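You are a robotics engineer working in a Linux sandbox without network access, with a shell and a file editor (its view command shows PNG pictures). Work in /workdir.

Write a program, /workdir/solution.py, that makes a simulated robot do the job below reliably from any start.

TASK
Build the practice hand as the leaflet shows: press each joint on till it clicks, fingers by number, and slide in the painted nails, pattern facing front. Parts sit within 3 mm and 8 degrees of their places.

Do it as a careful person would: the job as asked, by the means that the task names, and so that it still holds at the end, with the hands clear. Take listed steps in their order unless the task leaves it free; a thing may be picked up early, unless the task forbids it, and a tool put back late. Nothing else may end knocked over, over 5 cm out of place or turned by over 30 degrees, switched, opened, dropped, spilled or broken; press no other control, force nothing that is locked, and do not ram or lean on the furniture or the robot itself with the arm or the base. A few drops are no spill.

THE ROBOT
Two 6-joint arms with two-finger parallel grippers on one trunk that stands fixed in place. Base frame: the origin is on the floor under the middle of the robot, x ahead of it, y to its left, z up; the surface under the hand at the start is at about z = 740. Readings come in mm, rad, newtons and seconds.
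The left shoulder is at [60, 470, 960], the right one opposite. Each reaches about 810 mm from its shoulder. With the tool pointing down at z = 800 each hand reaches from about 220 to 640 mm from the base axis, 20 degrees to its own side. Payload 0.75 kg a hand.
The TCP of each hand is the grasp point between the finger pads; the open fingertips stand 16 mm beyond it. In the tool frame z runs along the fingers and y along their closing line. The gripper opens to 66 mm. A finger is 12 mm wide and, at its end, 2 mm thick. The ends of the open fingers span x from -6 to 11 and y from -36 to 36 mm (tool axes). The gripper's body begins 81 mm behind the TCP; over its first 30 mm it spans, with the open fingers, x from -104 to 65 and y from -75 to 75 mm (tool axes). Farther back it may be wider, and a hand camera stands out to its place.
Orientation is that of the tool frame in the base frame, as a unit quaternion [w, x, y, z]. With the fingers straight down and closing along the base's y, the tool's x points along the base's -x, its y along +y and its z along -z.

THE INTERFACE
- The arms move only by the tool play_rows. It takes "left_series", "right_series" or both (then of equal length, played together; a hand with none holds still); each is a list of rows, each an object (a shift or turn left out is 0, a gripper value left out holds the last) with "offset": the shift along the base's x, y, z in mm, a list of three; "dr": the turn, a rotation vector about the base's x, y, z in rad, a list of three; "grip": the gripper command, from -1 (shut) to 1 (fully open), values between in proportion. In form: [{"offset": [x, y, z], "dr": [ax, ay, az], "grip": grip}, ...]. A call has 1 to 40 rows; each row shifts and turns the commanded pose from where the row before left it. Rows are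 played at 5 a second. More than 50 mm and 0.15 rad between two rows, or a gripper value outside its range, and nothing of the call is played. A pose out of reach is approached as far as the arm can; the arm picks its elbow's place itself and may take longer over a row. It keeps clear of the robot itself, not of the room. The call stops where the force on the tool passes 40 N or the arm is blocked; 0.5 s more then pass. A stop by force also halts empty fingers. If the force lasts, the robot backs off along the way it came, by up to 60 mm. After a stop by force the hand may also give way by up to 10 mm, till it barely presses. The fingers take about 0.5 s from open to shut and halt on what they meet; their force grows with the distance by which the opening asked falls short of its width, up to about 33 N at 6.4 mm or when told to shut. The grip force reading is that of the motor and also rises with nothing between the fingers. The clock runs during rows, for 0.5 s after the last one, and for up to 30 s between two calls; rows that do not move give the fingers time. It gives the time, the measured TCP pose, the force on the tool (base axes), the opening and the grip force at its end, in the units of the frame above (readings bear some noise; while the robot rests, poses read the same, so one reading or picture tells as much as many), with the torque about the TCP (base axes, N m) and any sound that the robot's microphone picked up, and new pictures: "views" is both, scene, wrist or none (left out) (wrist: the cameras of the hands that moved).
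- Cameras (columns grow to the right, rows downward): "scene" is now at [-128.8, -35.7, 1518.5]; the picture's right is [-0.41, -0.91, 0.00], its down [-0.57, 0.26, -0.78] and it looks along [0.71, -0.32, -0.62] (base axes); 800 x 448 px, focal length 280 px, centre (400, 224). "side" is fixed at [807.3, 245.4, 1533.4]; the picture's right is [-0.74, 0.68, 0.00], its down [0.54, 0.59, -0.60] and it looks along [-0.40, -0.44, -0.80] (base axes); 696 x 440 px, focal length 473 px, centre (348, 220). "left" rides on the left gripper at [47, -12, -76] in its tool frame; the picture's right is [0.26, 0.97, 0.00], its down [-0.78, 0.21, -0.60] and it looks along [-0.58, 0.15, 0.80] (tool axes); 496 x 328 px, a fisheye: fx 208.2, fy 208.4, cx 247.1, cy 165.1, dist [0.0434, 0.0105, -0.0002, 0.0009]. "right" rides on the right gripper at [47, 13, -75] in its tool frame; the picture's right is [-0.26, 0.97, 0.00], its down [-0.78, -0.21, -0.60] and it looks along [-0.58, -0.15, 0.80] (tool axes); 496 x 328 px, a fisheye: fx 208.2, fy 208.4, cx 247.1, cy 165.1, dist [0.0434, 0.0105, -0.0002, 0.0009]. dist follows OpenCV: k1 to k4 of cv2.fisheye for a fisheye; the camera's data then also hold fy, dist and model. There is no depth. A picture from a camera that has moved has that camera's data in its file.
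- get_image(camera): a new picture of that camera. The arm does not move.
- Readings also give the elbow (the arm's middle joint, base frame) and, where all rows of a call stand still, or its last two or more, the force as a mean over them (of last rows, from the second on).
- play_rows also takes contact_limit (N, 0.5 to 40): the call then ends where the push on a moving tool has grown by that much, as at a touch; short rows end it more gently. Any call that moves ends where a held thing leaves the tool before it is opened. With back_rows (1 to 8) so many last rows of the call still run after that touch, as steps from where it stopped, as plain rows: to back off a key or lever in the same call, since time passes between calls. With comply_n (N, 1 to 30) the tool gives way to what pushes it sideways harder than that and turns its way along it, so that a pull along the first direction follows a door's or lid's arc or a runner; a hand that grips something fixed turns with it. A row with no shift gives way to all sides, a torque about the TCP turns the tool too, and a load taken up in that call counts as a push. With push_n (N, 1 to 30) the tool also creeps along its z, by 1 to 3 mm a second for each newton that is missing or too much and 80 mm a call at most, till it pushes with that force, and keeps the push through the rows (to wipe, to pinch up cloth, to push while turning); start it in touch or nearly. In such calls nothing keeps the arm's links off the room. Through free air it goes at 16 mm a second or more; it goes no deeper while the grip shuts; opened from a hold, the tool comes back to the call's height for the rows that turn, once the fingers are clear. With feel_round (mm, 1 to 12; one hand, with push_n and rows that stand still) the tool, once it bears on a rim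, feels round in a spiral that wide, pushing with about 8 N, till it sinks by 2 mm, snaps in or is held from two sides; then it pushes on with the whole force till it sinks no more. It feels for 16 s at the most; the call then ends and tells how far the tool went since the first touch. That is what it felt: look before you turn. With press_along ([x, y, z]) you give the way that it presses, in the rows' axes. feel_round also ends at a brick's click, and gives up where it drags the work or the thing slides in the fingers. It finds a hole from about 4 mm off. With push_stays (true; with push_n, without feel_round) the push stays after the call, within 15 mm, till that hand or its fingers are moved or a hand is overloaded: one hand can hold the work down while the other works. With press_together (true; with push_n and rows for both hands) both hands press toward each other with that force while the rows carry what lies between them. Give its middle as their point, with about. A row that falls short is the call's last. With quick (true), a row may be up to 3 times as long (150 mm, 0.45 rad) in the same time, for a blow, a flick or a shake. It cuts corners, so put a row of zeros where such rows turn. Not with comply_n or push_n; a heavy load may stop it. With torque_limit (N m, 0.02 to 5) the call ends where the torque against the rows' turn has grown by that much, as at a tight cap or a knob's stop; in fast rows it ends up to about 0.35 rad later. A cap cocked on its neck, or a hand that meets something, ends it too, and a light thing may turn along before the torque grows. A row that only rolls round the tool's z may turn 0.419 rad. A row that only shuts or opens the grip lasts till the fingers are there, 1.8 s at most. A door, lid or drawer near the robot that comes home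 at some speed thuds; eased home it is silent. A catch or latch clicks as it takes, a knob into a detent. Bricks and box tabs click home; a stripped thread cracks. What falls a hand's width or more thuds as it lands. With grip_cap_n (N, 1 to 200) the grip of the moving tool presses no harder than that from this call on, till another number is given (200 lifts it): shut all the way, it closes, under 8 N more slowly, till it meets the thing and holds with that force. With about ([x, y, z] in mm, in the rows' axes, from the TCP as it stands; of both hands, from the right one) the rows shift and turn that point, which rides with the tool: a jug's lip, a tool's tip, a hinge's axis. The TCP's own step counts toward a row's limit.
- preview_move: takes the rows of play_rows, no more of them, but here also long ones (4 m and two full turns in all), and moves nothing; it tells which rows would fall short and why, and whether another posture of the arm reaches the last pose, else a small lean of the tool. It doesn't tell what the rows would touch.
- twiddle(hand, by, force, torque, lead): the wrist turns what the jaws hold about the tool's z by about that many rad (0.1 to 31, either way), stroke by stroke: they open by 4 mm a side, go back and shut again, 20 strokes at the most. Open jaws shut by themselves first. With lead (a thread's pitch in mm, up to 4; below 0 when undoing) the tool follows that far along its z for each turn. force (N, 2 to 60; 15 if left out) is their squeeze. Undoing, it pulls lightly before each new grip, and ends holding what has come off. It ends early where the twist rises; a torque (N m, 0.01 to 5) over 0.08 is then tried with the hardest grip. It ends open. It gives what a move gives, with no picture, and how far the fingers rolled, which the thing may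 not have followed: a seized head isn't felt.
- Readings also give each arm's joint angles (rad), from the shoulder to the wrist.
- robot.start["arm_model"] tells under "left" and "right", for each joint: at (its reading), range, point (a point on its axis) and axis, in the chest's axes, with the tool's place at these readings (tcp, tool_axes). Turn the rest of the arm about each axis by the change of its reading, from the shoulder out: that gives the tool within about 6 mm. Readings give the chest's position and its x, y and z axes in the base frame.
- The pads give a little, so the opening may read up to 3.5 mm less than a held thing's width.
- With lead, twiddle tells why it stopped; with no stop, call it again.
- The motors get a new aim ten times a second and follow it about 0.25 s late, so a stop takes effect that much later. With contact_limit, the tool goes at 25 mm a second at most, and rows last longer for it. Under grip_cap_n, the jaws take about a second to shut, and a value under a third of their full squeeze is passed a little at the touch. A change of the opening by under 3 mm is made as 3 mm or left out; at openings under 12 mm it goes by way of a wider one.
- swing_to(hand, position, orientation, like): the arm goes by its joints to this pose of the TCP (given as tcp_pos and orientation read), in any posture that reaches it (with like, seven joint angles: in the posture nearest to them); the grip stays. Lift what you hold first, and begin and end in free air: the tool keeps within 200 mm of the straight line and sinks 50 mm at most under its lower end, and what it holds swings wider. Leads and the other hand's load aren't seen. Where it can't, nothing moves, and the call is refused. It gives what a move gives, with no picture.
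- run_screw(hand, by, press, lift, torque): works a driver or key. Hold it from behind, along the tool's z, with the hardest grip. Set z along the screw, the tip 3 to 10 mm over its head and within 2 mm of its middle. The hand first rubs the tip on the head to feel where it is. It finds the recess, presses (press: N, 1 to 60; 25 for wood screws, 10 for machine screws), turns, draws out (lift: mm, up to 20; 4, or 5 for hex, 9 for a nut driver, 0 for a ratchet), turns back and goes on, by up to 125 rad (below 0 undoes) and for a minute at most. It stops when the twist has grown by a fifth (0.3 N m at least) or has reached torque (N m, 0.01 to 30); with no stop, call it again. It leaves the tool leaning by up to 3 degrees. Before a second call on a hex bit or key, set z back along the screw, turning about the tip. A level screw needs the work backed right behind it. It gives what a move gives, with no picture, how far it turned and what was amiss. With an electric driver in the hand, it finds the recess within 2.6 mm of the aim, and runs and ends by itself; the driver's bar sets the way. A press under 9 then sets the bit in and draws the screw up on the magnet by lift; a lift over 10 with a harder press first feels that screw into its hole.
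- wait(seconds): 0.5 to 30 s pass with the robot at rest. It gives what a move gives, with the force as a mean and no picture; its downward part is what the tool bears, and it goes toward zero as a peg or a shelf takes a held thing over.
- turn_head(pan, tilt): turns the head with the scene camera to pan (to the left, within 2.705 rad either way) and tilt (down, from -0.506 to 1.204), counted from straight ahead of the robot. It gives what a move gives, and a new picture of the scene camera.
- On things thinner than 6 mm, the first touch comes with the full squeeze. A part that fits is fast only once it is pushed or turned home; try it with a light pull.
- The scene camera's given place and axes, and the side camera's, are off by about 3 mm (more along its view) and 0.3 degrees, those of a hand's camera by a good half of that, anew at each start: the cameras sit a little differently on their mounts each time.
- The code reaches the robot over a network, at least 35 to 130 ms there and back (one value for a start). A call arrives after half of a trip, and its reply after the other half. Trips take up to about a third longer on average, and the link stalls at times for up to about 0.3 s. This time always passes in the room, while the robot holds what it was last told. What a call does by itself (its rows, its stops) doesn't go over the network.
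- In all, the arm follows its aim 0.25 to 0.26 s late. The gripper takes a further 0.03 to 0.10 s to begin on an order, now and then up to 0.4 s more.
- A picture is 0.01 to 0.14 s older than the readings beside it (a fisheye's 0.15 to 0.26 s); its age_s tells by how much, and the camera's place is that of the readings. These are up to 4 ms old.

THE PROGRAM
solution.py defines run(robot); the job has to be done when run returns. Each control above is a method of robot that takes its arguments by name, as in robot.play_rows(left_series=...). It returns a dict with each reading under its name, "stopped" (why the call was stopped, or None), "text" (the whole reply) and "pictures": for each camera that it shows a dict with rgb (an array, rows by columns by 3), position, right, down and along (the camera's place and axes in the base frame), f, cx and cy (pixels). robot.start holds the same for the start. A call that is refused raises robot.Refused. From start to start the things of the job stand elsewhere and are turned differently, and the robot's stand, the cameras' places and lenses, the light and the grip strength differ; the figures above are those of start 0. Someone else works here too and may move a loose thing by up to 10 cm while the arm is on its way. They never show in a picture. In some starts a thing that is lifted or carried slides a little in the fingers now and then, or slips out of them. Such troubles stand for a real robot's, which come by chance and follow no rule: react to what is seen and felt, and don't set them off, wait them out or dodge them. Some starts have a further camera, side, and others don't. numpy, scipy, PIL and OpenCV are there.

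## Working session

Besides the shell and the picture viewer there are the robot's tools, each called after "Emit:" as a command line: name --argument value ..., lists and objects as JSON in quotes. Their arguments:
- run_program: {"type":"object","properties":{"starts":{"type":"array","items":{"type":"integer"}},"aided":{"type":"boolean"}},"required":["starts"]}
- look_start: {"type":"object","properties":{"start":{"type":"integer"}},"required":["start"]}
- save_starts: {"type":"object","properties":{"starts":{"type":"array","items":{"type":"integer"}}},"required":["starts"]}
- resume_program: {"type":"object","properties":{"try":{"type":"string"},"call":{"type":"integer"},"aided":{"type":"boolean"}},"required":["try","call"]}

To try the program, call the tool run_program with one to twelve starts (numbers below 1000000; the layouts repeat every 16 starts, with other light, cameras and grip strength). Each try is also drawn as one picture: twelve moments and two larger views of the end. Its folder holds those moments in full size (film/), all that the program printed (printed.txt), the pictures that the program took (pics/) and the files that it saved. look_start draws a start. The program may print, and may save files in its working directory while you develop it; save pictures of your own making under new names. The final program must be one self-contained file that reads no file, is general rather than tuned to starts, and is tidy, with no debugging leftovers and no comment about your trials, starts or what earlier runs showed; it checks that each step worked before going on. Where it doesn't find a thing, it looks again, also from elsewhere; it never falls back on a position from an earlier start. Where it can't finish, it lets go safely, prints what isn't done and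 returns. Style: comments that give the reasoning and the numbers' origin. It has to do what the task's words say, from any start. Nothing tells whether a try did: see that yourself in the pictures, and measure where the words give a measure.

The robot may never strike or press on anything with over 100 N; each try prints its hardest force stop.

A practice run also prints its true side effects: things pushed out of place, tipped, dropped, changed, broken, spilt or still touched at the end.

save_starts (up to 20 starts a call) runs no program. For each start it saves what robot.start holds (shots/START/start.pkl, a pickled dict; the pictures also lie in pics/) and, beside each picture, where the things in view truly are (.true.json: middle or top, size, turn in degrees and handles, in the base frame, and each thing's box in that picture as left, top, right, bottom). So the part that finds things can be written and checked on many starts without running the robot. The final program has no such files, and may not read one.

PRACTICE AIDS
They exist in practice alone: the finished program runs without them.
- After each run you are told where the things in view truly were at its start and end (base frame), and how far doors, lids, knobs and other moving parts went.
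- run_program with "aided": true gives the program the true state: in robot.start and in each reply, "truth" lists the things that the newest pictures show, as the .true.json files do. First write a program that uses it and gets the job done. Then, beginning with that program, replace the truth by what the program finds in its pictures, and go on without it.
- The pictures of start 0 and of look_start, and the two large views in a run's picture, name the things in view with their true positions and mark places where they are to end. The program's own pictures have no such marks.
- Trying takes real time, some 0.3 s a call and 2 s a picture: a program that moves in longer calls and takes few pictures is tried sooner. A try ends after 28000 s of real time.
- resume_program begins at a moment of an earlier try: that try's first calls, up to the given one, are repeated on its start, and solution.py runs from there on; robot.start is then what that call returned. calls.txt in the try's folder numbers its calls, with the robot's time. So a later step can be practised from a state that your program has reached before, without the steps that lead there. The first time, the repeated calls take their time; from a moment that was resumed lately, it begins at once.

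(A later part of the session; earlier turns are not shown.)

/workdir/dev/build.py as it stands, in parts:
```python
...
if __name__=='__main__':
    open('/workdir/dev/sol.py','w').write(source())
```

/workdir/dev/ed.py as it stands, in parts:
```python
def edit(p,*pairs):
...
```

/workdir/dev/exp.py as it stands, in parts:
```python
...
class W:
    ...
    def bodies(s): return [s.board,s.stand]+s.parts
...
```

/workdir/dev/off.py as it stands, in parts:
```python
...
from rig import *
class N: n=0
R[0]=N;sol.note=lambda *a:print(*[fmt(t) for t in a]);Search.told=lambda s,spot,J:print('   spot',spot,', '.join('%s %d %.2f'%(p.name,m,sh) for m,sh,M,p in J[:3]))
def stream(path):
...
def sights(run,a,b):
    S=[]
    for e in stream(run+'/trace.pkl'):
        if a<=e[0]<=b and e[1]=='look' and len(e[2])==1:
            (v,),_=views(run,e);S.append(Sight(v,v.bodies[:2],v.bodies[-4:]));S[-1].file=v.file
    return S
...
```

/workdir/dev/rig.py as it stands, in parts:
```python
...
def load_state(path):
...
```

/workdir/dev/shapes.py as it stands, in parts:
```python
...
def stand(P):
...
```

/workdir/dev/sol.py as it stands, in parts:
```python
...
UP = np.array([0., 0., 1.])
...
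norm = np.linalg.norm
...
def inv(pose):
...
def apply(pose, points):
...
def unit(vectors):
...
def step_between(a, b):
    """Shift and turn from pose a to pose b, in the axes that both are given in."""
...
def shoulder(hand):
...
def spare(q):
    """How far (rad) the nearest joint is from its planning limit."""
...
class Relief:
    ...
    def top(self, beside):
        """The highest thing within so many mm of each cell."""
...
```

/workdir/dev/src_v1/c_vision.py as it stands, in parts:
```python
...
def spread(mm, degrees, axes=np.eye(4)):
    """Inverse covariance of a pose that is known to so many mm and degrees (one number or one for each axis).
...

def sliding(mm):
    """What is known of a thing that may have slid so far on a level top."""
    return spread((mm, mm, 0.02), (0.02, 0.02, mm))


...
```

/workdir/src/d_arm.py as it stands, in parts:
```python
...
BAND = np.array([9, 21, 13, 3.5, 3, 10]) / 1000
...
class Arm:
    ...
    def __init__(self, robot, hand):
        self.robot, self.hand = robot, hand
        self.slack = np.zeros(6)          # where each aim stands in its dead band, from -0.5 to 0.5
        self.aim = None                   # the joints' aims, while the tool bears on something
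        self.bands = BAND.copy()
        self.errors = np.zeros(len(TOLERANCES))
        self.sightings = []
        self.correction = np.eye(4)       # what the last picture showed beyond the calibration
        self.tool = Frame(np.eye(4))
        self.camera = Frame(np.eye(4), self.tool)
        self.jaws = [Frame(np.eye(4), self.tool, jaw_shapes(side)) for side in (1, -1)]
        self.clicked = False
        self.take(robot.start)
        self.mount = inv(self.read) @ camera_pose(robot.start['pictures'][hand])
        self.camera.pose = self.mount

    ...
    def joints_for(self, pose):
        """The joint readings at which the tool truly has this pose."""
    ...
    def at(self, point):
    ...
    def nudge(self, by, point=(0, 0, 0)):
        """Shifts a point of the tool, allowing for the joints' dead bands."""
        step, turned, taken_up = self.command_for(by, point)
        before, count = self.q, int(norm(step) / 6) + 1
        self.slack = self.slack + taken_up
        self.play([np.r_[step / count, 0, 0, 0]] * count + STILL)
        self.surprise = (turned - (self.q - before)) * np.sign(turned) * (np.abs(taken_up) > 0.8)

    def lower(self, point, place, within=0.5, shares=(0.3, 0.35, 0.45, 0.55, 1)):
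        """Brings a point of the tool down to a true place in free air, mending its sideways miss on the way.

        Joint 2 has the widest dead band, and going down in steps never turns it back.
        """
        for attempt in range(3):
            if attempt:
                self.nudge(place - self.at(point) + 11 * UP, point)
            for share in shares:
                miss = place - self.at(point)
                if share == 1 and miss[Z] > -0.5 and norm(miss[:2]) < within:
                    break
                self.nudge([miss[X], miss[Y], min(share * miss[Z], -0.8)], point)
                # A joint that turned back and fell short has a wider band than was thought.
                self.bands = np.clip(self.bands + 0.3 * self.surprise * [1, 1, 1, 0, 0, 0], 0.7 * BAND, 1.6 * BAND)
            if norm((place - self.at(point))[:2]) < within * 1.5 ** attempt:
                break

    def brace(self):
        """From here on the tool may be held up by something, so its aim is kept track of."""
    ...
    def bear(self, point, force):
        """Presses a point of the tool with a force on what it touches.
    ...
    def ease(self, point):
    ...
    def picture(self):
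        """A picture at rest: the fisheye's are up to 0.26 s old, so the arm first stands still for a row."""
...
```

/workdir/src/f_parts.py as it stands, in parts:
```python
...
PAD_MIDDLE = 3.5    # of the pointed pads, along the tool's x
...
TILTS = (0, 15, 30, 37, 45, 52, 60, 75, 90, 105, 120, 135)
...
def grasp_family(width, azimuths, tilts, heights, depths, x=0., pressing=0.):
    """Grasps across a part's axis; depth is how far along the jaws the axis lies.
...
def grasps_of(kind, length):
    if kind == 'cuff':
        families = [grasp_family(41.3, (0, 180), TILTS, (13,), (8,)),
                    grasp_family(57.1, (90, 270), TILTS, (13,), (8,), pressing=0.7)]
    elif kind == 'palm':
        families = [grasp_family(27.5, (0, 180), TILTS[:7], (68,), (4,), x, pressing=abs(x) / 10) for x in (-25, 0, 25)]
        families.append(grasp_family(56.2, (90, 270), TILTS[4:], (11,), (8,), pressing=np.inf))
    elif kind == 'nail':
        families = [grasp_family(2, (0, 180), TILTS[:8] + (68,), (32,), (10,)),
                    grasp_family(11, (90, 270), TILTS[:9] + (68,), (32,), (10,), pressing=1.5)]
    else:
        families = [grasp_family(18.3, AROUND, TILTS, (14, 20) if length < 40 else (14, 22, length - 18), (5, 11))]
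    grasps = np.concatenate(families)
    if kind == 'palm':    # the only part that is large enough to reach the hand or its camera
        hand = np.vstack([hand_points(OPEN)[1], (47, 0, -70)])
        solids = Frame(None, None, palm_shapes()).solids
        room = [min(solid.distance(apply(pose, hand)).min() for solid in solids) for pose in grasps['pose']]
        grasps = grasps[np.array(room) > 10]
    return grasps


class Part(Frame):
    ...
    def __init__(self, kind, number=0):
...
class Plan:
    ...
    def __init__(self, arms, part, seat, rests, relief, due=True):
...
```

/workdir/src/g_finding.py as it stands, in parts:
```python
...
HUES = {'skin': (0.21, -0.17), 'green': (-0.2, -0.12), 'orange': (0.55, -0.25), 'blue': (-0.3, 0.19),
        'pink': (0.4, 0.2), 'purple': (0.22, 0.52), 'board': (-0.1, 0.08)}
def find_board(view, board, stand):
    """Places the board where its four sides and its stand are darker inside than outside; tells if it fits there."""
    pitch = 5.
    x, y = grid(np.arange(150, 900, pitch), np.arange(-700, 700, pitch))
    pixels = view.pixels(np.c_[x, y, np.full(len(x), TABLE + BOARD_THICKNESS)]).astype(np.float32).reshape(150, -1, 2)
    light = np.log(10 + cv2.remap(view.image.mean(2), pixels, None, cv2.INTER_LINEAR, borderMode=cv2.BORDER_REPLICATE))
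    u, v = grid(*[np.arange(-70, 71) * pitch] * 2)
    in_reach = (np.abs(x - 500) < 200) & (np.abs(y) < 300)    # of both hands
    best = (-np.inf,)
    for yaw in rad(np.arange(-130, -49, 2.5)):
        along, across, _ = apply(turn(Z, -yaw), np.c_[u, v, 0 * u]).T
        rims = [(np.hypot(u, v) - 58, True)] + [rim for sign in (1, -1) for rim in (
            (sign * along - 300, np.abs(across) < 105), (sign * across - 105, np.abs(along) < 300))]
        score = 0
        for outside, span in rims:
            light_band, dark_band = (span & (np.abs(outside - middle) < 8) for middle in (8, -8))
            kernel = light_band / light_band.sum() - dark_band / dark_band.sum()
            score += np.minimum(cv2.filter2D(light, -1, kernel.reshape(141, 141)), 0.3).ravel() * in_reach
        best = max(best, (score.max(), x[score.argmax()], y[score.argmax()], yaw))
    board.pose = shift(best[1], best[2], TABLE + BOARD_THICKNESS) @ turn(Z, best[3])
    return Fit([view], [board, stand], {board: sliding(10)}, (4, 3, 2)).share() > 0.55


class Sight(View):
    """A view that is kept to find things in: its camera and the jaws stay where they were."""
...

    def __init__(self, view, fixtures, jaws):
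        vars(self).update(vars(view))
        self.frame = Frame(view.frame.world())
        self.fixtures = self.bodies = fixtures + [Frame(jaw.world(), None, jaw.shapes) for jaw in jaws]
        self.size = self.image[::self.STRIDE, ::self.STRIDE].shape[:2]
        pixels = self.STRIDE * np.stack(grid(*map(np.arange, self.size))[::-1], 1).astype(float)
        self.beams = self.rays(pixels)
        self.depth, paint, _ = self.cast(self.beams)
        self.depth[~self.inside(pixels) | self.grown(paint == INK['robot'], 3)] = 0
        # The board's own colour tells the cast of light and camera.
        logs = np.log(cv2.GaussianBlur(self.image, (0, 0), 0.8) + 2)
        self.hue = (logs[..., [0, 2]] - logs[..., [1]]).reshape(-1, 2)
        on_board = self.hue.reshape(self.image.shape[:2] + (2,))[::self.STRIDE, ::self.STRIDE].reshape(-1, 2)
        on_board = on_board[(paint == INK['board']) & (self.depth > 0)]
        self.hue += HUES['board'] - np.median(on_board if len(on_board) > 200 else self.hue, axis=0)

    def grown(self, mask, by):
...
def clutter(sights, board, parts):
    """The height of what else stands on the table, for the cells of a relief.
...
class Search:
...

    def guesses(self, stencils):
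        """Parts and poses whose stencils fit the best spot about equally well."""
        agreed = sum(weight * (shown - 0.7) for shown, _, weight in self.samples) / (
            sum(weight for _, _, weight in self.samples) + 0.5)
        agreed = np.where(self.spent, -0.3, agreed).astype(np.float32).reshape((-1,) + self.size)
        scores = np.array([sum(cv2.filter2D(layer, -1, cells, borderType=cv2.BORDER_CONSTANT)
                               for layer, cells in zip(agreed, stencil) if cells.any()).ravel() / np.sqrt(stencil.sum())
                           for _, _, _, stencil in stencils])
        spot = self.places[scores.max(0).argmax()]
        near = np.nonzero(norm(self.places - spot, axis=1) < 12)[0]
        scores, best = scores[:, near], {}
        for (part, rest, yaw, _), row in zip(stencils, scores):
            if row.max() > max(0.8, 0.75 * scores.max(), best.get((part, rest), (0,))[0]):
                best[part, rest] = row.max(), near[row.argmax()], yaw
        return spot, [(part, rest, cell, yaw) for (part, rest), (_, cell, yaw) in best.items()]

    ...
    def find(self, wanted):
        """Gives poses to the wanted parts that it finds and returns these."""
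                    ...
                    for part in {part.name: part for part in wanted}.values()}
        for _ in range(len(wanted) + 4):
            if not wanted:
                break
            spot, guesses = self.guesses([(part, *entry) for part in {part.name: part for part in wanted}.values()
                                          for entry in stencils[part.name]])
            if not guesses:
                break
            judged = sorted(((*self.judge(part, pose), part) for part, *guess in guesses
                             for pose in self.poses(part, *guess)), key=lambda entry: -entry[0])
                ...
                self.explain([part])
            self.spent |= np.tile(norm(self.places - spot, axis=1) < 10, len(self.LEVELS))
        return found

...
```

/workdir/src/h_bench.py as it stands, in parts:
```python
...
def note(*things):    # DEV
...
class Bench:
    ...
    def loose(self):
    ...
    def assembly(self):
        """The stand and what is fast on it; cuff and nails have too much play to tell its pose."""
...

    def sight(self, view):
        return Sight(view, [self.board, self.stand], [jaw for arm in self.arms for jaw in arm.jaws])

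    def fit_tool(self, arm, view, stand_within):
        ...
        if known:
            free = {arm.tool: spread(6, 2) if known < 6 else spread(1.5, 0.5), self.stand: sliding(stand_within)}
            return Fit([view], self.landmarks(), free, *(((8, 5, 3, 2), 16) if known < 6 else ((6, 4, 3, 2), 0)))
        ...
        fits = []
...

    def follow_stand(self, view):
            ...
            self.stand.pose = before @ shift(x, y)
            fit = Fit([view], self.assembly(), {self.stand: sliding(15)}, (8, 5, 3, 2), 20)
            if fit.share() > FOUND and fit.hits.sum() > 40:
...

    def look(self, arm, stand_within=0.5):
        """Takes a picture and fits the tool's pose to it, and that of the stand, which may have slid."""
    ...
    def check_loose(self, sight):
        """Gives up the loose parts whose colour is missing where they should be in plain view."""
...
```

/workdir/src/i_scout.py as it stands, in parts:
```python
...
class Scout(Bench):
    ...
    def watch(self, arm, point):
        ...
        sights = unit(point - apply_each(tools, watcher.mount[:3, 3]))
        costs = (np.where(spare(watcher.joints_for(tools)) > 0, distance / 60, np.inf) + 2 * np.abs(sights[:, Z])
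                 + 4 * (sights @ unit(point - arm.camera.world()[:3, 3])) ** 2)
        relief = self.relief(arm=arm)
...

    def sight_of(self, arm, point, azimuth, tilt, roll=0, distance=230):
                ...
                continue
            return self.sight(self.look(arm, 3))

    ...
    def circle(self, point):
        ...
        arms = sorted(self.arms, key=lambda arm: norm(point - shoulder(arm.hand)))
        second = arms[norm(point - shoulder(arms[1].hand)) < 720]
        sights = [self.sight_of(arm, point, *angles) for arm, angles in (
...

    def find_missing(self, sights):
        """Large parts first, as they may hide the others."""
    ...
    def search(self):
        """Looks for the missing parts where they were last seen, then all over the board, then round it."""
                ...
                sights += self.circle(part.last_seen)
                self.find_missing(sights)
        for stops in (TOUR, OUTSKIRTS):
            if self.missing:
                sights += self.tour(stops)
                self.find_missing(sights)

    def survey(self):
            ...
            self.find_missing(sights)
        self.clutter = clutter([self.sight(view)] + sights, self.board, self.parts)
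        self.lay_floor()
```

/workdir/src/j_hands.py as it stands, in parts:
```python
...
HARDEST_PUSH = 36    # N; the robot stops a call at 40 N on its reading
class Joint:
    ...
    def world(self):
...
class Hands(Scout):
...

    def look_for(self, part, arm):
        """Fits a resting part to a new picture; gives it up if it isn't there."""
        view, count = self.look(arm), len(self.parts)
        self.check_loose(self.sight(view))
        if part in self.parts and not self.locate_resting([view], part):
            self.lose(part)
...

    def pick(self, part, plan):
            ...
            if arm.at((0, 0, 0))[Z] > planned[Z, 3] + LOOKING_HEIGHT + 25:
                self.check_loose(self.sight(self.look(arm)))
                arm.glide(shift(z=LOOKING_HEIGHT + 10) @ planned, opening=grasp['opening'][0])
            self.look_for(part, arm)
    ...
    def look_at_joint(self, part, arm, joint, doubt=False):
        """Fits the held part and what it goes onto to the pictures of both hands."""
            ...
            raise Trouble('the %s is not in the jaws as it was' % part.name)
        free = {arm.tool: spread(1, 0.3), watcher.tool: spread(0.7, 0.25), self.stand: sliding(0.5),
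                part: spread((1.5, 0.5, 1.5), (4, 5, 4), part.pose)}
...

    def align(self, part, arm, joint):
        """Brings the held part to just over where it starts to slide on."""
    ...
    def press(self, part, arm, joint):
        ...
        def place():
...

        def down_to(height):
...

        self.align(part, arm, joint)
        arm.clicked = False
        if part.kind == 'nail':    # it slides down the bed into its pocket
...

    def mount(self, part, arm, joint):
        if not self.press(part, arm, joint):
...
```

```bash
cd /workdir && python - <<'E'
import sys;sys.path.insert(0,'/workdir/dev')
from ed import edit
edit('src/i_scout.py','second = arms[norm(point - shoulder(arms[1].hand)) < 720]','second = arms[1] if norm(point - shoulder(arms[1].hand)) < 720 else arms[0]',
'''return self.sight(self.look(arm, 3))''','''return self.sight(self.look(arm, 2), arm.casts)''',
'''clutter([self.sight(view)] + sights''','''clutter([self.sight(view, [])] + sights''',
'''costs = (np.where(spare(watcher.joints_for(tools)) > 0, distance / 60, np.inf) + 2 * np.abs(sights[:, Z])
''','''costs = (np.where(spare(watcher.joints_for(tools)) > 0, distance / 60, np.inf) + 2 * np.abs(sights[:, Z] + 0.1)
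''',
'''                self.find_missing(sights)

    def survey''','''                self.find_missing(sights)
        for part in self.missing:
            part.last_seen = None

    def survey''')
edit('src/g_finding.py','''    def __init__(self, view, fixtures, jaws):
''','''    def __init__(self, view, fixtures, jaws, casts):
''','''        # The board's own colour tells the cast of light and camera.
''','''        # The board's own colour tells the cast of light and camera; casts holds that of its first pictures.
''','''        self.hue += HUES['board'] - np.median(on_board if len(on_board) > 200 else self.hue, axis=0)
''','''        if len(casts) < 5 and len(on_board) > 300:
            casts.append(np.median(on_board, axis=0) - HUES['board'])
        self.hue -= np.median(casts, axis=0) if casts else 0
''','''    def guesses(self, stencils):
        """Parts and poses whose stencils fit the best spot about equally well."""
        agreed = sum(weight * (shown - 0.7)''','''    def guesses(self, stencils, demand):
        """Parts and poses whose stencils fit the best spot about equally well.

        A cell counts for a part where more than the share demand of the sights shows the paint.
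        """
        agreed = sum(weight * (shown - demand)''',
'''        for _ in range(len(wanted) + 4):
            if not wanted:
                break
            spot, guesses = self.guesses([(part, *entry) for part in {part.name: part for part in wanted}.values()
                                          for entry in stencils[part.name]])
            if not guesses:
                break
''','''        # Labels and pegs break up the paint of the smallest parts, so less is asked in the end.
        for demand in [0.7] * (len(wanted) + 1) + [0.55] * 4:
            if not wanted:
                break
            spot, guesses = self.guesses([(part, *entry) for part in {part.name: part for part in wanted}.values()
                                          for entry in stencils[part.name]], demand)
            if not guesses:
                continue
''','''norm(self.places - spot, axis=1) < 10, len(self.LEVELS))''','''norm(self.places - spot, axis=1) < (10 if share > 0.35 else 30), len(self.LEVELS))''')
edit('src/h_bench.py','''    def sight(self, view):
        return Sight(view, [self.board, self.stand], [jaw for arm in self.arms for jaw in arm.jaws])
''','''    def sight(self, view, casts):
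        return Sight(view, [self.board, self.stand], [jaw for arm in self.arms for jaw in arm.jaws], casts)

    def stand_may_slide(self, mm):
        """The stand is round, so pictures tell little of its turn till the palm is on."""
        return sliding(mm, mm if self.assembly()[1:] else mm / 15)
''','self.stand: sliding(stand_within)}','self.stand: self.stand_may_slide(stand_within)}',
'{self.stand: sliding(15)}','{self.stand: sliding(15, 10)}')
edit('src/c_vision.py','''def sliding(mm):
    """What is known of a thing that may have slid so far on a level top."""
    return spread((mm, mm, 0.02), (0.02, 0.02, mm))''','''def sliding(mm, degrees):
    """What is known of a thing that may have slid and turned so far on a level top."""
    return spread((mm, mm, 0.02), (0.02, 0.02, degrees))''')
edit('src/g_finding.py','sliding(10)','sliding(10, 5)')
edit('src/d_arm.py','''        self.clicked = False
''','''        self.casts = []
        self.clicked = False
''','''        self.surprise = (turned - (self.q - before)) * np.sign(turned) * (np.abs(taken_up) > 0.8)
''','''        return turned, self.q - before, taken_up
''','''                self.nudge([miss[X], miss[Y], min(share * miss[Z], -0.8)], point)
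                # A joint that turned back and fell short has a wider band than was thought.
                self.bands = np.clip(self.bands + 0.3 * self.surprise * [1, 1, 1, 0, 0, 0], 0.7 * BAND, 1.6 * BAND)
''','''                self.adapt(*self.nudge([miss[X], miss[Y], min(share * miss[Z], -0.8)], point))
''','''    def lower(self, point''','''    def adapt(self, meant, turned, taken_up):
        """Learns from how far the three large joints turned in a nudge through free air."""
        way = np.sign(meant) * [1, 1, 1, 0, 0, 0]
        # One that hasn't stirred is still short of its band's end; one that turned back shows the band's width.
        stuck = (np.abs(turned) < 0.0005) & (np.abs(meant) > 0.0007)
        self.slack = self.slack - 0.15 * way * stuck
        wider = (0.4 * (meant - turned) * way + 0.12 * self.bands * np.abs(way) * stuck) * (np.abs(taken_up) > 0.8)
        self.bands = np.clip(self.bands + wider, 0.7 * BAND, 1.6 * BAND)

    def lower(self, point''',
'''        """Shifts a point of the tool, allowing for the joints' dead bands."""''','''        """Shifts a point of the tool, allowing for the joints' dead bands; returns what adapt learns from."""''',
'within=0.5, shares','within=0.7, shares')
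edit('src/f_parts.py','''        families.append(grasp_family(56.2, (90, 270), TILTS[4:], (11,), (8,), pressing=np.inf))
''','')
edit('src/j_hands.py','''    def look_for(self, part, arm):
        """Fits a resting part to a new picture; gives it up if it isn't there."""
        view, count = self.look(arm), len(self.parts)
        self.check_loose(self.sight(view))
        if part in self.parts and not''','''    def look_for(self, part, arm):
        """Makes sure that nothing near the hand has been moved; fits the part, if one is given, to the picture."""
        view, count = self.look(arm), len(self.parts)
        self.check_loose(self.sight(view, arm.casts))
        if part in self.parts and not''','''                self.check_loose(self.sight(self.look(arm)))
''','''                self.look_for(None, arm)
''','self.stand: sliding(0.5),','self.stand: self.stand_may_slide(0.5),')
s=open('src/j_hands.py').read()
a=s.index("        self.align(part, arm, joint)\n        arm.clicked");b=s.index('    def mount(')
s=s[:a]+'''        def push(hardest):
            """Pushes harder and harder till the part gives; tells if it did."""
            start = place()[Z]
            for force in range(3, hardest + 1, 3):
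                clicked = arm.clicked
                arm.bear(pads, force * way)    # once more after a click, to seat it fully
                note('bear', force, place(), arm.force, step_between(joint.world(), part.world())[3:] * 57.3)    # DEV
                gave = place()[Z] < start - 3 and not joint.snaps
                if clicked or gave or norm(place()[:2]) > 10:
                    break
            arm.ease(pads)
            note('eased', place(), arm.force)    # DEV
            return gave

        self.align(part, arm, joint)
        # The push has to point into the stand's foot, or the stand tips over its rim.
        pads = apply(part.pose, (0, 0, apply(inv(part.pose), (PAD_MIDDLE, 0, 8))[Z]))
        middle = self.stand.world()[:3, 3]
        outward = (arm.at(pads) - middle) * [1, 1, 0]
        way = unit(middle + outward * min(1, 40 / (norm(outward) + 1e-9)) - arm.at(pads)) if joint.snaps else -UP
        arm.clicked = False
        for height in (3.5, 1.5):
            down_to(joint.entry + height)
        if part.kind == 'nail':    # it is on its bed now, and slides down it into the pocket
            self.look_at_joint(part, arm, joint)
        try:
            arm.brace()
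            down_to(joint.entry - 2)
            for _ in range(8):
                was = place()[Z]
                if was < 3:
                    break
                if was < joint.entry:
                    down_to(max(0, was - (4 if part.kind == 'nail' else 10)))
                if was - place()[Z] < 1.5 and (joint.snaps or not push(3 if part.kind == 'nail' else 9)):
                    break
            push(HARDEST_PUSH if joint.snaps else 3)
        except Stopped:
            pass    # at its force limit the robot backs off by itself
        return arm.clicked if joint.snaps else place()[Z] < 4

'''+s[b:]
open('src/j_hands.py','w').write(s)
edit('src/k_job.py','''        if self.missing:
            self.search()
''','''        if any(part.last_seen is not None for part in self.missing) or not any(map(joint.takes, self.loose())):
            self.search()
''')
edit('dev/off.py','v.bodies[-4:]))','v.bodies[-4:],CASTS[v.file[-6:]]))','class N: n=0','class N: n=0\nimport collections;CASTS=collections.defaultdict(list)')
E
python dev/build.py; cat > dev/t31.py <<'E'
from off import *
for run in sys.argv[1:]:
    w=load_state(run+'/s0064.pkl');S=sights(run,0,36);CASTS.clear()
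    w.missing+=[p for p in w.parts if p.kind!='nail'];w.parts=[p for p in w.parts if p.kind=='nail'];t=time.time();sol.note=lambda *a:0
    w.find_missing(S);print([p.name for p in w.missing],time.time()-t)
E
python dev/t31.py 037_start4 037_start3
```

```text
   spot [496.  64.] cuff 402 0.89, cuff 286 0.78, cuff -94 0.36
   spot [586. 124.] palm 744 0.83, palm 94 0.57
   spot [ 456. -316.] finger 3 258 0.91, finger 3 222 0.86, finger 3 230 0.82
   spot [ 570. -210.] tip 192 0.92, tip 171 0.86, tip 162 0.84
   spot [ 676. -248.] tip 192 0.93, tip 165 0.89, tip 152 0.82
   spot [ 508. -362.] tip 253 0.94, tip 214 0.86, tip 203 0.85
   spot [ 536. -158.] tip 263 0.96, finger 1 48 0.57, finger 5 -82 0.36
   spot [ 534. -238.] tip 281 0.98, finger 1 45 0.57, finger 5 -49 0.43
   spot [ 472. -158.] finger 2 257 0.85, finger 4 173 0.77, finger 5 -7 0.49
   spot [ 376. -278.] finger 1 81 0.73, finger 1 90 0.74, finger 1 78 0.76
   spot [ 472. -198.] finger 4 328 0.96, finger 5 -34 0.45
   spot [790. -86.] finger 5 -63 0.24, finger 5 -70 0.20, finger 5 -71 0.21
   spot [ 472. -238.] finger 5 259 0.96
[] 20.384052515029907
   spot [492. 124.] cuff 396 0.92, cuff 305 0.83, cuff -90 0.34
   spot [594. 124.] palm 752 0.83, palm 147 0.61
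   spot [ 580. -162.] tip 148 0.82, tip 138 0.79, tip 121 0.75
   spot [502.  68.] tip 231 0.94, tip 218 0.90, tip 206 0.87
   spot [ 690. -310.] tip 123 0.86, tip 90 0.76, tip 85 0.72
   spot [ 526. -154.] tip 224 0.85, tip 220 0.83, tip 199 0.81
   spot [ 654. -196.] tip 117 0.87, tip 108 0.86, tip 106 0.84
   spot [ 480. -382.] finger 1 101 0.78, finger 1 101 0.72, finger 1 88 0.73
   spot [ 482. -160.] finger 2 223 0.82, finger 4 156 0.76, finger 5 11 0.52
   spot [ 482. -320.] finger 3 245 0.89, finger 4 168 0.76, finger 5 -62 0.39
   spot [ 482. -200.] finger 4 274 0.91, finger 5 -23 0.47
   spot [ 482. -240.] finger 5 243 0.93
[] 19.98502492904663
```

Emit:
run_program --starts '[4,3]' --aided true

```text
start 4: the program ran to its end; ended at 589 s after 298 calls; force stops 0; side effects: ph finger is still touched; picture: runs/038_start4/film.png
truly, at the start (base frame, mm): wrist cuff middle [499.0, 63.0, 759.0], turned 16.0 degrees; painted nail middle [605.0, -238.0, 769.0], turned -90.0 degrees; painted nail middle [605.0, -318.0, 769.0], turned -90.0 degrees; painted nail middle [605.0, -198.0, 769.0], turned -90.0 degrees; painted nail middle [605.0, -158.0, 769.0], turned -90.0 degrees; painted nail middle [605.0, -278.0, 769.0], turned -90.0 degrees; practice palm middle [588.0, 138.0, 795.0], turned -90.0 degrees; practice thumb middle [377.0, -273.0, 748.0], turned -173.0 degrees; practice fingertip middle [538.0, -158.0, 766.0], turned -90.0 degrees; practice finger middle [475.0, -158.0, 774.0], turned -90.0 degrees; practice fingertip middle [573.0, -209.0, 757.0], turned -146.0 degrees; practice finger middle [457.0, -321.0, 756.0], turned -19.0 degrees; practice fingertip middle [538.0, -238.0, 766.0], turned -90.0 degrees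; practice finger middle [475.0, -198.0, 776.0], turned -90.0 degrees; practice fingertip middle [678.0, -248.0, 749.0], turned 14.0 degrees; practice finger middle [475.0, -238.0, 770.0], turned -90.0 degrees
truly, at the end (base frame, mm): wrist cuff middle [540.0, -47.0, 777.0], turned -90.0 degrees; painted nail middle [604.0, -237.0, 769.0], turned -90.0 degrees; painted nail middle [604.0, -317.0, 769.0], turned -90.0 degrees; painted nail middle [604.0, -197.0, 769.0], turned -90.0 degrees; painted nail middle [604.0, -157.0, 769.0], turned -90.0 degrees; painted nail middle [604.0, -277.0, 769.0], turned -90.0 degrees; practice palm middle [540.0, -31.0, 835.0], turned -88.0 degrees; practice thumb middle [538.0, 26.0, 859.0], turned -87.0 degrees; practice fingertip middle [537.0, -157.0, 766.0], turned -90.0 degrees; practice finger middle [539.0, -9.0, 900.0], turned -86.0 degrees; practice fingertip middle [572.0, -208.0, 757.0], turned -146.0 degrees; practice finger middle [528.0, -25.0, 981.0], turned -102.0 degrees; practice fingertip middle [537.0, -237.0, 766.0], turned -90.0 degrees; practice finger middle [474.0, -197.0, 776.0], turned -90.0 degrees; practice fingertip middle [678.0, -248.0, 749.0], turned 14.0 degrees; practice finger middle [474.0, -237.0, 770.0], turned -90.0 degrees
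finger 3: the right hand was stopped: out of reach
finger 3: there is no clear way for the right hand
finger 3: there is no clear way for the right hand
stopped early
calls 298 real 748 s cpu 41

start 3: the program ran to its end; ended at 541 s after 262 calls; force stops 0; side effects: ph finger is still touched; picture: runs/038_start3/film.png
truly, at the start (base frame, mm): wrist cuff middle [488.0, 122.0, 759.0], turned -90.0 degrees; painted nail middle [605.0, -238.0, 769.0], turned -90.0 degrees; painted nail middle [605.0, -318.0, 769.0], turned -90.0 degrees; painted nail middle [605.0, -198.0, 769.0], turned -90.0 degrees; painted nail middle [605.0, -158.0, 769.0], turned -90.0 degrees; painted nail middle [605.0, -278.0, 769.0], turned -90.0 degrees; practice palm middle [588.0, 138.0, 795.0], turned -90.0 degrees; practice thumb middle [470.0, -382.0, 748.0], turned -41.0 degrees; practice fingertip middle [498.0, 69.0, 757.0], turned 136.0 degrees; practice finger middle [475.0, -158.0, 774.0], turned -90.0 degrees; practice fingertip middle [521.0, -152.0, 757.0], turned 119.0 degrees; practice finger middle [475.0, -318.0, 779.0], turned -90.0 degrees; practice fingertip middle [573.0, -160.0, 757.0], turned 34.0 degrees; practice finger middle [475.0, -198.0, 776.0], turned -90.0 degrees; practice fingertip middle [681.0, -308.0, 749.0], turned -135.0 degrees; practice finger middle [475.0, -238.0, 770.0], turned -90.0 degrees
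truly, at the end (base frame, mm): wrist cuff middle [542.0, -48.0, 777.0], turned -91.0 degrees; painted nail middle [605.0, -238.0, 769.0], turned -90.0 degrees; painted nail middle [605.0, -318.0, 769.0], turned -90.0 degrees; painted nail middle [605.0, -198.0, 769.0], turned -90.0 degrees; painted nail middle [605.0, -158.0, 769.0], turned -90.0 degrees; painted nail middle [605.0, -278.0, 769.0], turned -90.0 degrees; practice palm middle [542.0, -32.0, 835.0], turned -90.0 degrees; practice thumb middle [543.0, 25.0, 859.0], turned -90.0 degrees; practice fingertip middle [498.0, 69.0, 757.0], turned 136.0 degrees; practice finger middle [477.0, -159.0, 800.0], turned -90.0 degrees; practice fingertip middle [521.0, -152.0, 757.0], turned 119.0 degrees; practice finger middle [475.0, -318.0, 779.0], turned -90.0 degrees; practice fingertip middle [573.0, -160.0, 757.0], turned 34.0 degrees; practice finger middle [475.0, -198.0, 776.0], turned -90.0 degrees; practice fingertip middle [681.0, -308.0, 749.0], turned -135.0 degrees; practice finger middle [475.0, -238.0, 770.0], turned -90.0 degrees
finger 2: there is no place for the finger 2
finger 2: there is no place for the finger 2
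finger 2: there is no place for the finger 2
stopped early
calls 262 real 662 s cpu 46
```

```bash
cd /workdir; cat > dev/n.sh <<'E'
#!/bin/bash
# n.sh run from to [all]
awk -v a=$2 -v b=$3 -F'[][]' '$2>=a && $2<=b' /workdir/runs/$1/notes.txt | { if [ -z "$4" ]; then grep -v "^\[[0-9]*\]    \(look\|spot\|locate\)" ; else cat; fi; } | sed 's/  */ /g; s/\[ /[/g; s/ \]/]/g' | cut -c1-190
E
chmod +x dev/n.sh; dev/n.sh 038_start4 37 400 | grep -v "\] \(to\|in hand\|watch\)"
```

```text
[43] gripped 40.4 [1.6 -1.3 0.3 0.3 0.7 0.4] [-0.8 -0.8 2.1]
[50] put [0.4 -0.2 -0.1 -0.3 -0.4 0.6] [-1.4 6.8 3.2] at [345. -60. 750.8] az-30 t29
[52] cuff [345. -60. 750.8] right 0.3 az149 t37 [2. -0. 21.5]
[61] gripped 40.4 [0.6 0.9 0.3 0. 0.7 0.9] [-0.6 0.9 3.7]
[69] miss [2.5 2.4 7.9 0.6 -1. -0.2]
[72] miss [1. 0.7 1.4 0.2 -0.1 -0.4]
[79] check [-0.7 -0.2 -3.3 -1. 1.1 -1.3]
[84] bear 3.0 [-0.1 0.6 38.8] [-1.2 -2. 8.6] [1.4 -0.9 0.3]
[85] bear 6.0 [1.2 -0.7 32.3] [1.2 1.1 3.4] [0.6 -0.5 0.4]
[86] eased [1.2 -0.3 28.8] [6.9 4. -2.4]
[90] bear 3.0 [0.2 0.2 0.9] [-1.1 -0.9 5.4] [1. -1.6 0.1]
[91] eased [0.5 -0.3 1.1] [-1.6 -1.2 -0.1]
[91] on cuff [0.5 -0.3 1.1 1.2 1. -0.1]
[94] ===== palm t=207
[94] palm [584.8 124. 790.2] left 2.0 az-89 t60 [-1.7 0. 73.]
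[103] gripped 27.2 [-0.5 -0.2 0.9 0.1 0.2 -0.5] [0. -1. 1.6]
[111] miss [-1.6 -2.6 5. 0.6 -0.2 0.4]
[114] miss [1.3 0.9 0.8 -0. -0.2 -0.4]
[121] check [0.1 0.3 1.6 1.1 0.4 -1.1]
[127] bear 3.0 [0.4 -0. 2.6] [-2.8 1.1 0.9] [-1.7 -1.2 1.8]
[128] bear 6.0 [0.1 -0. 2.7] [-1.7 -1.1 2.6] [-1.6 -1.2 1.6]
[129] bear 9.0 [0.2 0.1 3.] [4.3 -3. 5.6] [-2. -1. 1.8]
[130] bear 12.0 [0.5 0.1 2.9] [10.6 -7.7 7.5] [-2.4 -0.8 1.9]
[131] bear 15.0 [0.1 0.1 2.5] [1.8 -3.5 11.3] [-2.3 -1. 2.]
[132] bear 18.0 [0. 0.1 2.4] [10.1 -8.1 13.8] [-2.4 -0.9 2.1]
[133] bear 21.0 [0.3 0.1 2.2] [3.8 -3.7 15.9] [-2.6 -1. 2.2]
[134] bear 24.0 [0.4 -0. 2.2] [10.3 -9.2 18.5] [-2.7 -0.8 2.2]
[135] bear 27.0 [0.3 0.2 1.7] [9.7 -9.9 20.8] [-2.7 -0.7 2.5]
[136] TEXT ['heard: snap'] None
[136] bear 30.0 [0.6 -0.5 0.3] [6.7 -8.4 21.8] [-3. -0.3 2.8]
[137] bear 33.0 [0.8 -0.5 0.1] [14.9 -14.1 24.6] [-3. -0.2 2.9]
[138] eased [-1.9 -3.2 1.8] [-2.9 1.4 -3.6]
[138] on palm [-1.9 -3.2 1.8 0.6 -1.2 1.5]
[141] ===== finger 1 t=290
[141] finger 1 [374.7 -276.4 749.4] right 2.5 az-81 t38H [0. 6.5 23.5]
[149] gripped 17.6 [0.7 0.1 -0.1 0.3 -0.2 0.8] [1. 3.6 2.6]
[156] put [0.2 0.5 0.5 -0.2 -0.2 0.2] [-2.9 -4.4 3.8] at [345. 40. 753.9] az104 t52
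[158] finger 1 [345. 40. 753.9] left 0.0 az-135 t30 [0.5 0.3 20.1]
[166] gripped 17.2 [-1.1 -0.2 -0.1 -0.4 -0.5 0.1] [-2.3 3.7 2.]
[174] miss [-0.4 -0.6 -0.3 -1.6 -0.6 -1.4]
[177] miss [0.4 0.2 0.7 -0.9 -0.6 -1.]
[190] check [0.9 0.5 -0.2 1.2 1.1 -2.7]
[196] bear 3.0 [0.8 0.2 2.3] [-6.8 6. 1.5] [-1.8 -1.3 3.]
[197] bear 6.0 [0.8 0.2 2.1] [-4. 5. 5.2] [-1.7 -1.2 2.9]
[198] bear 9.0 [1. 0.6 2.] [-0.9 1.7 8.6] [-2. -1.5 2.9]
[199] bear 12.0 [0.8 0.8 1.7] [-4.4 4.5 11.2] [-1.9 -1.5 2.9]
[200] bear 15.0 [1. 1. 1.6] [-5.2 6.7 14.8] [-2. -1.3 3.]
[201] bear 18.0 [1.1 1.2 1.3] [-4.3 6.4 17.1] [-1.8 -1.1 3.1]
[202] bear 21.0 [1.5 1.6 1.2] [0.1 3.1 23.4] [-2.1 -1.3 3.2]
[203] bear 24.0 [1.5 1.6 1.1] [0.9 1.9 24.9] [-2.2 -1.2 3.4]
[204] bear 27.0 [1.2 1.5 0.9] [-3. 6.7 25.4] [-2.2 -1.2 3.2]
[205] bear 30.0 [1.4 1.6 0.8] [3. 3. 29.4] [-2.3 -1.1 3.2]
[206] TEXT ['heard: snap'] None
[206] bear 33.0 [0.7 1.5 -0.2] [1. 3.6 30.6] [-2. -1.3 3.1]
[207] bear 36.0 [0.8 1.6 -0.3] [2.8 1.9 36.8] [-2.2 -1.2 3.2]
[208] eased [0.7 0. 0.6] [2.3 -1.8 -1.8]
[208] on finger 1 [0.7 0. 0.6 1. -1.6 2.8]
[211] ===== finger 2 t=418
[211] finger 2 [471.6 -157.6 769.8] right 0.9 az89 t45 [1.1 -0. 28.]
[223] gripped 16.0 [0.8 -0.2 0.3 0.2 1.4 0.9] [-4. -1.2 2.6]
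[231] miss [-1.7 0.1 2.5 0.9 -0. -1.2]
[244] check [-0.9 0.4 -0.1 0.4 0.9 -1.7]
[249] bear 3.0 [-0.7 -0.4 1.8] [1.8 1.9 3.6] [0.3 -0.7 1.1]
[250] bear 6.0 [-0.7 -0.4 1.8] [-1. -0.3 5.3] [0.1 -0.8 1.1]
[251] bear 9.0 [-0.8 -0.3 1.6] [7.1 5.5 11.1] [0.1 -0.8 1.]
[252] bear 12.0 [-0.8 -0.3 1.5] [6.6 5.1 13.6] [0.2 -0.8 1.1]
[253] bear 15.0 [-0.9 -0.4 1.4] [7.8 4.7 17.3] [0.3 -0.6 0.7]
[254] bear 18.0 [-0.8 -0.4 1.3] [0.8 0.8 17.7] [0.3 -0.5 0.7]
[255] bear 21.0 [-0.9 -0.4 1.3] [10.3 6.3 21.] [0.5 -0.4 0.6]
[256] TEXT ['heard: snap'] None
[256] bear 24.0 [-1.1 0. 0.] [1.8 2.1 23.9] [0.7 -0.4 0.7]
[257] bear 27.0 [-1.1 -0. -0.1] [4.1 2.4 27.4] [0.6 -0.4 0.4]
[258] eased [-0.4 -0.6 0.5] [7. 3.6 1.8]
[258] on finger 2 [-0.4 -0.6 0.5 0.6 -0.5 1.2]
[261] ===== finger 3 t=503
[261] finger 3 [455.6 -316.3 756.5] right 2.8 az70 t47H [0. 5.3 53.8]
[269] gripped 16.8 [0.4 -0. -0.2 -0.2 0.2 0.3] [-3.4 -1.5 2.9]
[276] put [-0.8 0.1 0.3 -0.3 0.2 -0.5] [-4.2 -2.1 3.4] at [390. -60. 766.2] az89 t46
[278] finger 3 [390. -60. 766.2] right 0.0 az-15 t30 [-0.5 0.1 20.1]
[289] gripped 16.8 [0.3 -0.9 -0.7 0.2 -0.6 0.3] [-0.4 0.9 1.2]
[292] TEXT ['right hand out of reach, approached as far as the arm can: row 15 (row 15: the arm is stretched; short by 14.0 mm and 0.087 rad)'] None
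[292] TROUBLE the right hand was stopped: out of reach
[294] ===== finger 3 t=582
[294] TROUBLE there is no clear way for the right hand
[296] ===== finger 3 t=585
[296] TROUBLE there is no clear way for the right hand
[298] ===== finger 3 t=588
```

```bash
cd /workdir && dev/n.sh 038_start3 95 400 | grep -v "\] \(to\|watch\)"; dev/n.sh 038_start3 250 400 all
```

```text
[101] check [-0.1 -0.4 0. -0.7 1.3 0.9]
[109] bear 3.0 [0.4 0.5 1.3] [5. 2.3 7.8] [1.8 -1.8 -0.7]
[110] eased [1.2 -0. 1.3] [-1.4 -0.8 -2.2]
[110] on cuff [1.2 -0. 1.3 1.8 1.5 -0.3]
[113] ===== palm t=246
[113] palm [592.4 123.3 790.3] left 2.6 az-89 t60 [-1.7 0. 73.]
[122] gripped 27.8 [-0.1 -0.3 0.8 0.1 -0.7 -0.5] [-1.8 0.9 3.]
[124] in hand [1.4 -0.3 -0.2 0.3 -0.4 -0.3]
[130] miss [-2.8 -6.3 3.8 -0.2 -0.7 -0.4]
[133] miss [2.4 3.5 -2.5 -0.1 0.6 0.2]
[152] check [0.4 -0. -0.8 0.6 1.1 -0.3]
[159] bear 3.0 [1. -0.6 2.2] [-6.9 4. 4.6] [-1.7 -1.6 0.]
[160] bear 6.0 [1. -0.8 1.8] [-5.1 4.3 6.5] [-1.6 -1.2 -0.2]
[161] bear 9.0 [2.1 -1.1 0.9] [6.6 -4.2 10.6] [-2.4 -0.6 0.5]
[162] bear 12.0 [2.4 -1. 0.8] [-5. 3.4 13.] [-2.2 -0.8 0.1]
[163] bear 15.0 [2.8 -1.2 0.7] [-4.8 2.7 17.5] [-2.5 -0.5 0.1]
[164] bear 18.0 [2.9 -1.1 0.6] [-4.5 2.5 17.5] [-2.6 -0.5 0.5]
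[165] bear 21.0 [2.7 -1.1 0.6] [-0.4 0.4 20.5] [-2.5 -0.5 0.5]
[166] bear 24.0 [2.5 -1. 0.4] [10.2 -5.8 23.] [-2.9 -0.7 0.6]
[167] bear 27.0 [2.5 -1.3 0.5] [-4.3 1.1 23.8] [-2.9 -0.7 0.4]
[168] TEXT ['heard: snap'] None
[168] bear 30.0 [2.7 -1. -0.] [10.1 -9.2 25.6] [-2.9 -0.7 0.4]
[169] bear 33.0 [2.9 -1. -0.2] [13.4 -10.9 30.4] [-3.1 -0.7 0.6]
[170] eased [1.5 -1.6 0.6] [-8.6 4.4 -3.]
[170] on palm [1.5 -1.6 0.6 1.4 -1.2 -0.2]
[173] ===== finger 1 t=355
[173] finger 1 [479.9 -380.8 748.8] right 2.5 az50 t42H [0. 6.5 23.5]
[190] gripped 17.4 [-0.1 -0.5 0.3 1. -0.5 0.8] [-0.5 1.5 2.8]
[192] in hand [-1.1 -0.1 2.2 -2. 2. -1.1]
[197] put [0.5 -0.5 0.4 -0.1 0.3 0.5] [-3.6 -3.7 4.2] at [345. 40. 753.9] az101 t50
[199] finger 1 [345. 40. 753.9] left 0.0 az-135 t30 [0.5 0.3 20.1]
[207] gripped 17.2 [0.2 -0.1 0.5 0.1 -0.2 0.3] [-4.3 4.1 1.3]
[209] in hand [-0.8 0.4 0.4 0.3 -0.6 -0.1]
[215] miss [0.3 -0.2 -1.4 -1.5 -0.5 0.9]
[221] check [-0.2 0.4 1.2 -0.2 1. 0.4]
[226] bear 3.0 [0.4 0.3 2.] [-5.4 6.2 5.3] [-0.1 -1.3 -0.7]
[227] bear 6.0 [0.5 0.6 1.8] [-7.1 6.1 9.] [-0.1 -1. -0.6]
[228] bear 9.0 [0.5 0.7 1.8] [-3.5 3.5 10.4] [0. -0.9 -0.7]
[229] bear 12.0 [0.5 0.9 1.6] [1.2 0.8 15.2] [-0. -1. -0.6]
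[230] bear 15.0 [0.6 1.1 1.5] [-5.1 5.2 15.8] [-0.1 -1. -0.6]
[231] bear 18.0 [0.9 1.2 1.3] [-1.3 3.3 18.4] [-0.1 -0.9 -0.4]
[232] TEXT ['heard: snap'] None
[232] bear 21.0 [0.9 1.1 0.5] [-3. 6.2 23.1] [-0.1 -0.8 -0.5]
[233] bear 24.0 [1. 1.2 0.4] [-3.2 6.2 26.1] [-0.1 -0.9 -0.6]
[234] eased [0.6 0.2 0.6] [-7.8 5.2 -3.9]
[234] on finger 1 [0.6 0.2 0.6 0.9 0.2 -0.8]
[237] ===== finger 2 t=486
[237] finger 2 [481.1 -159.4 769.8] right 0.8 az90 t45 [1.1 -0. 28.]
[254] gripped 15.9 [1.2 0.1 0.2 -0.3 0.3 1.7] [-5. -2.3 2.5]
[256] in hand [-4.1 0.8 6.1 2.3 33.5 -1.]
[256] TROUBLE there is no place for the finger 2
[258] ===== finger 2 t=528
[258] TROUBLE there is no place for the finger 2
[260] ===== finger 2 t=534
[260] TROUBLE there is no place for the finger 2
[262] ===== finger 2 t=540
[254] gripped 15.9 [1.2 0.1 0.2 -0.3 0.3 1.7] [-5. -2.3 2.5]
[256] look r board 67/76 stand 25/25 [-0.3 0.5 0.2 -0.3 -0.1 0.1] stand [-0.5 -0.7 -0.4]
[256] locate finger 2 7/13 FAILED [-0. -0.1 0.7 0. -0.6 -0.1] [10, -7, 6, 3, -3, 5, 5, -4, -12, -10]
[256] locate finger 2 19/23 [8.5 0.3 2.9 2.5 -33.8 0.7] [12, -1, 8, 7, 3, 15, 5]
[256] in hand [-4.1 0.8 6.1 2.3 33.5 -1.]
[256] TROUBLE there is no place for the finger 2
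[258] ===== finger 2 t=528
[258] TROUBLE there is no place for the finger 2
[260] ===== finger 2 t=534
[260] TROUBLE there is no place for the finger 2
[262] ===== finger 2 t=540
```

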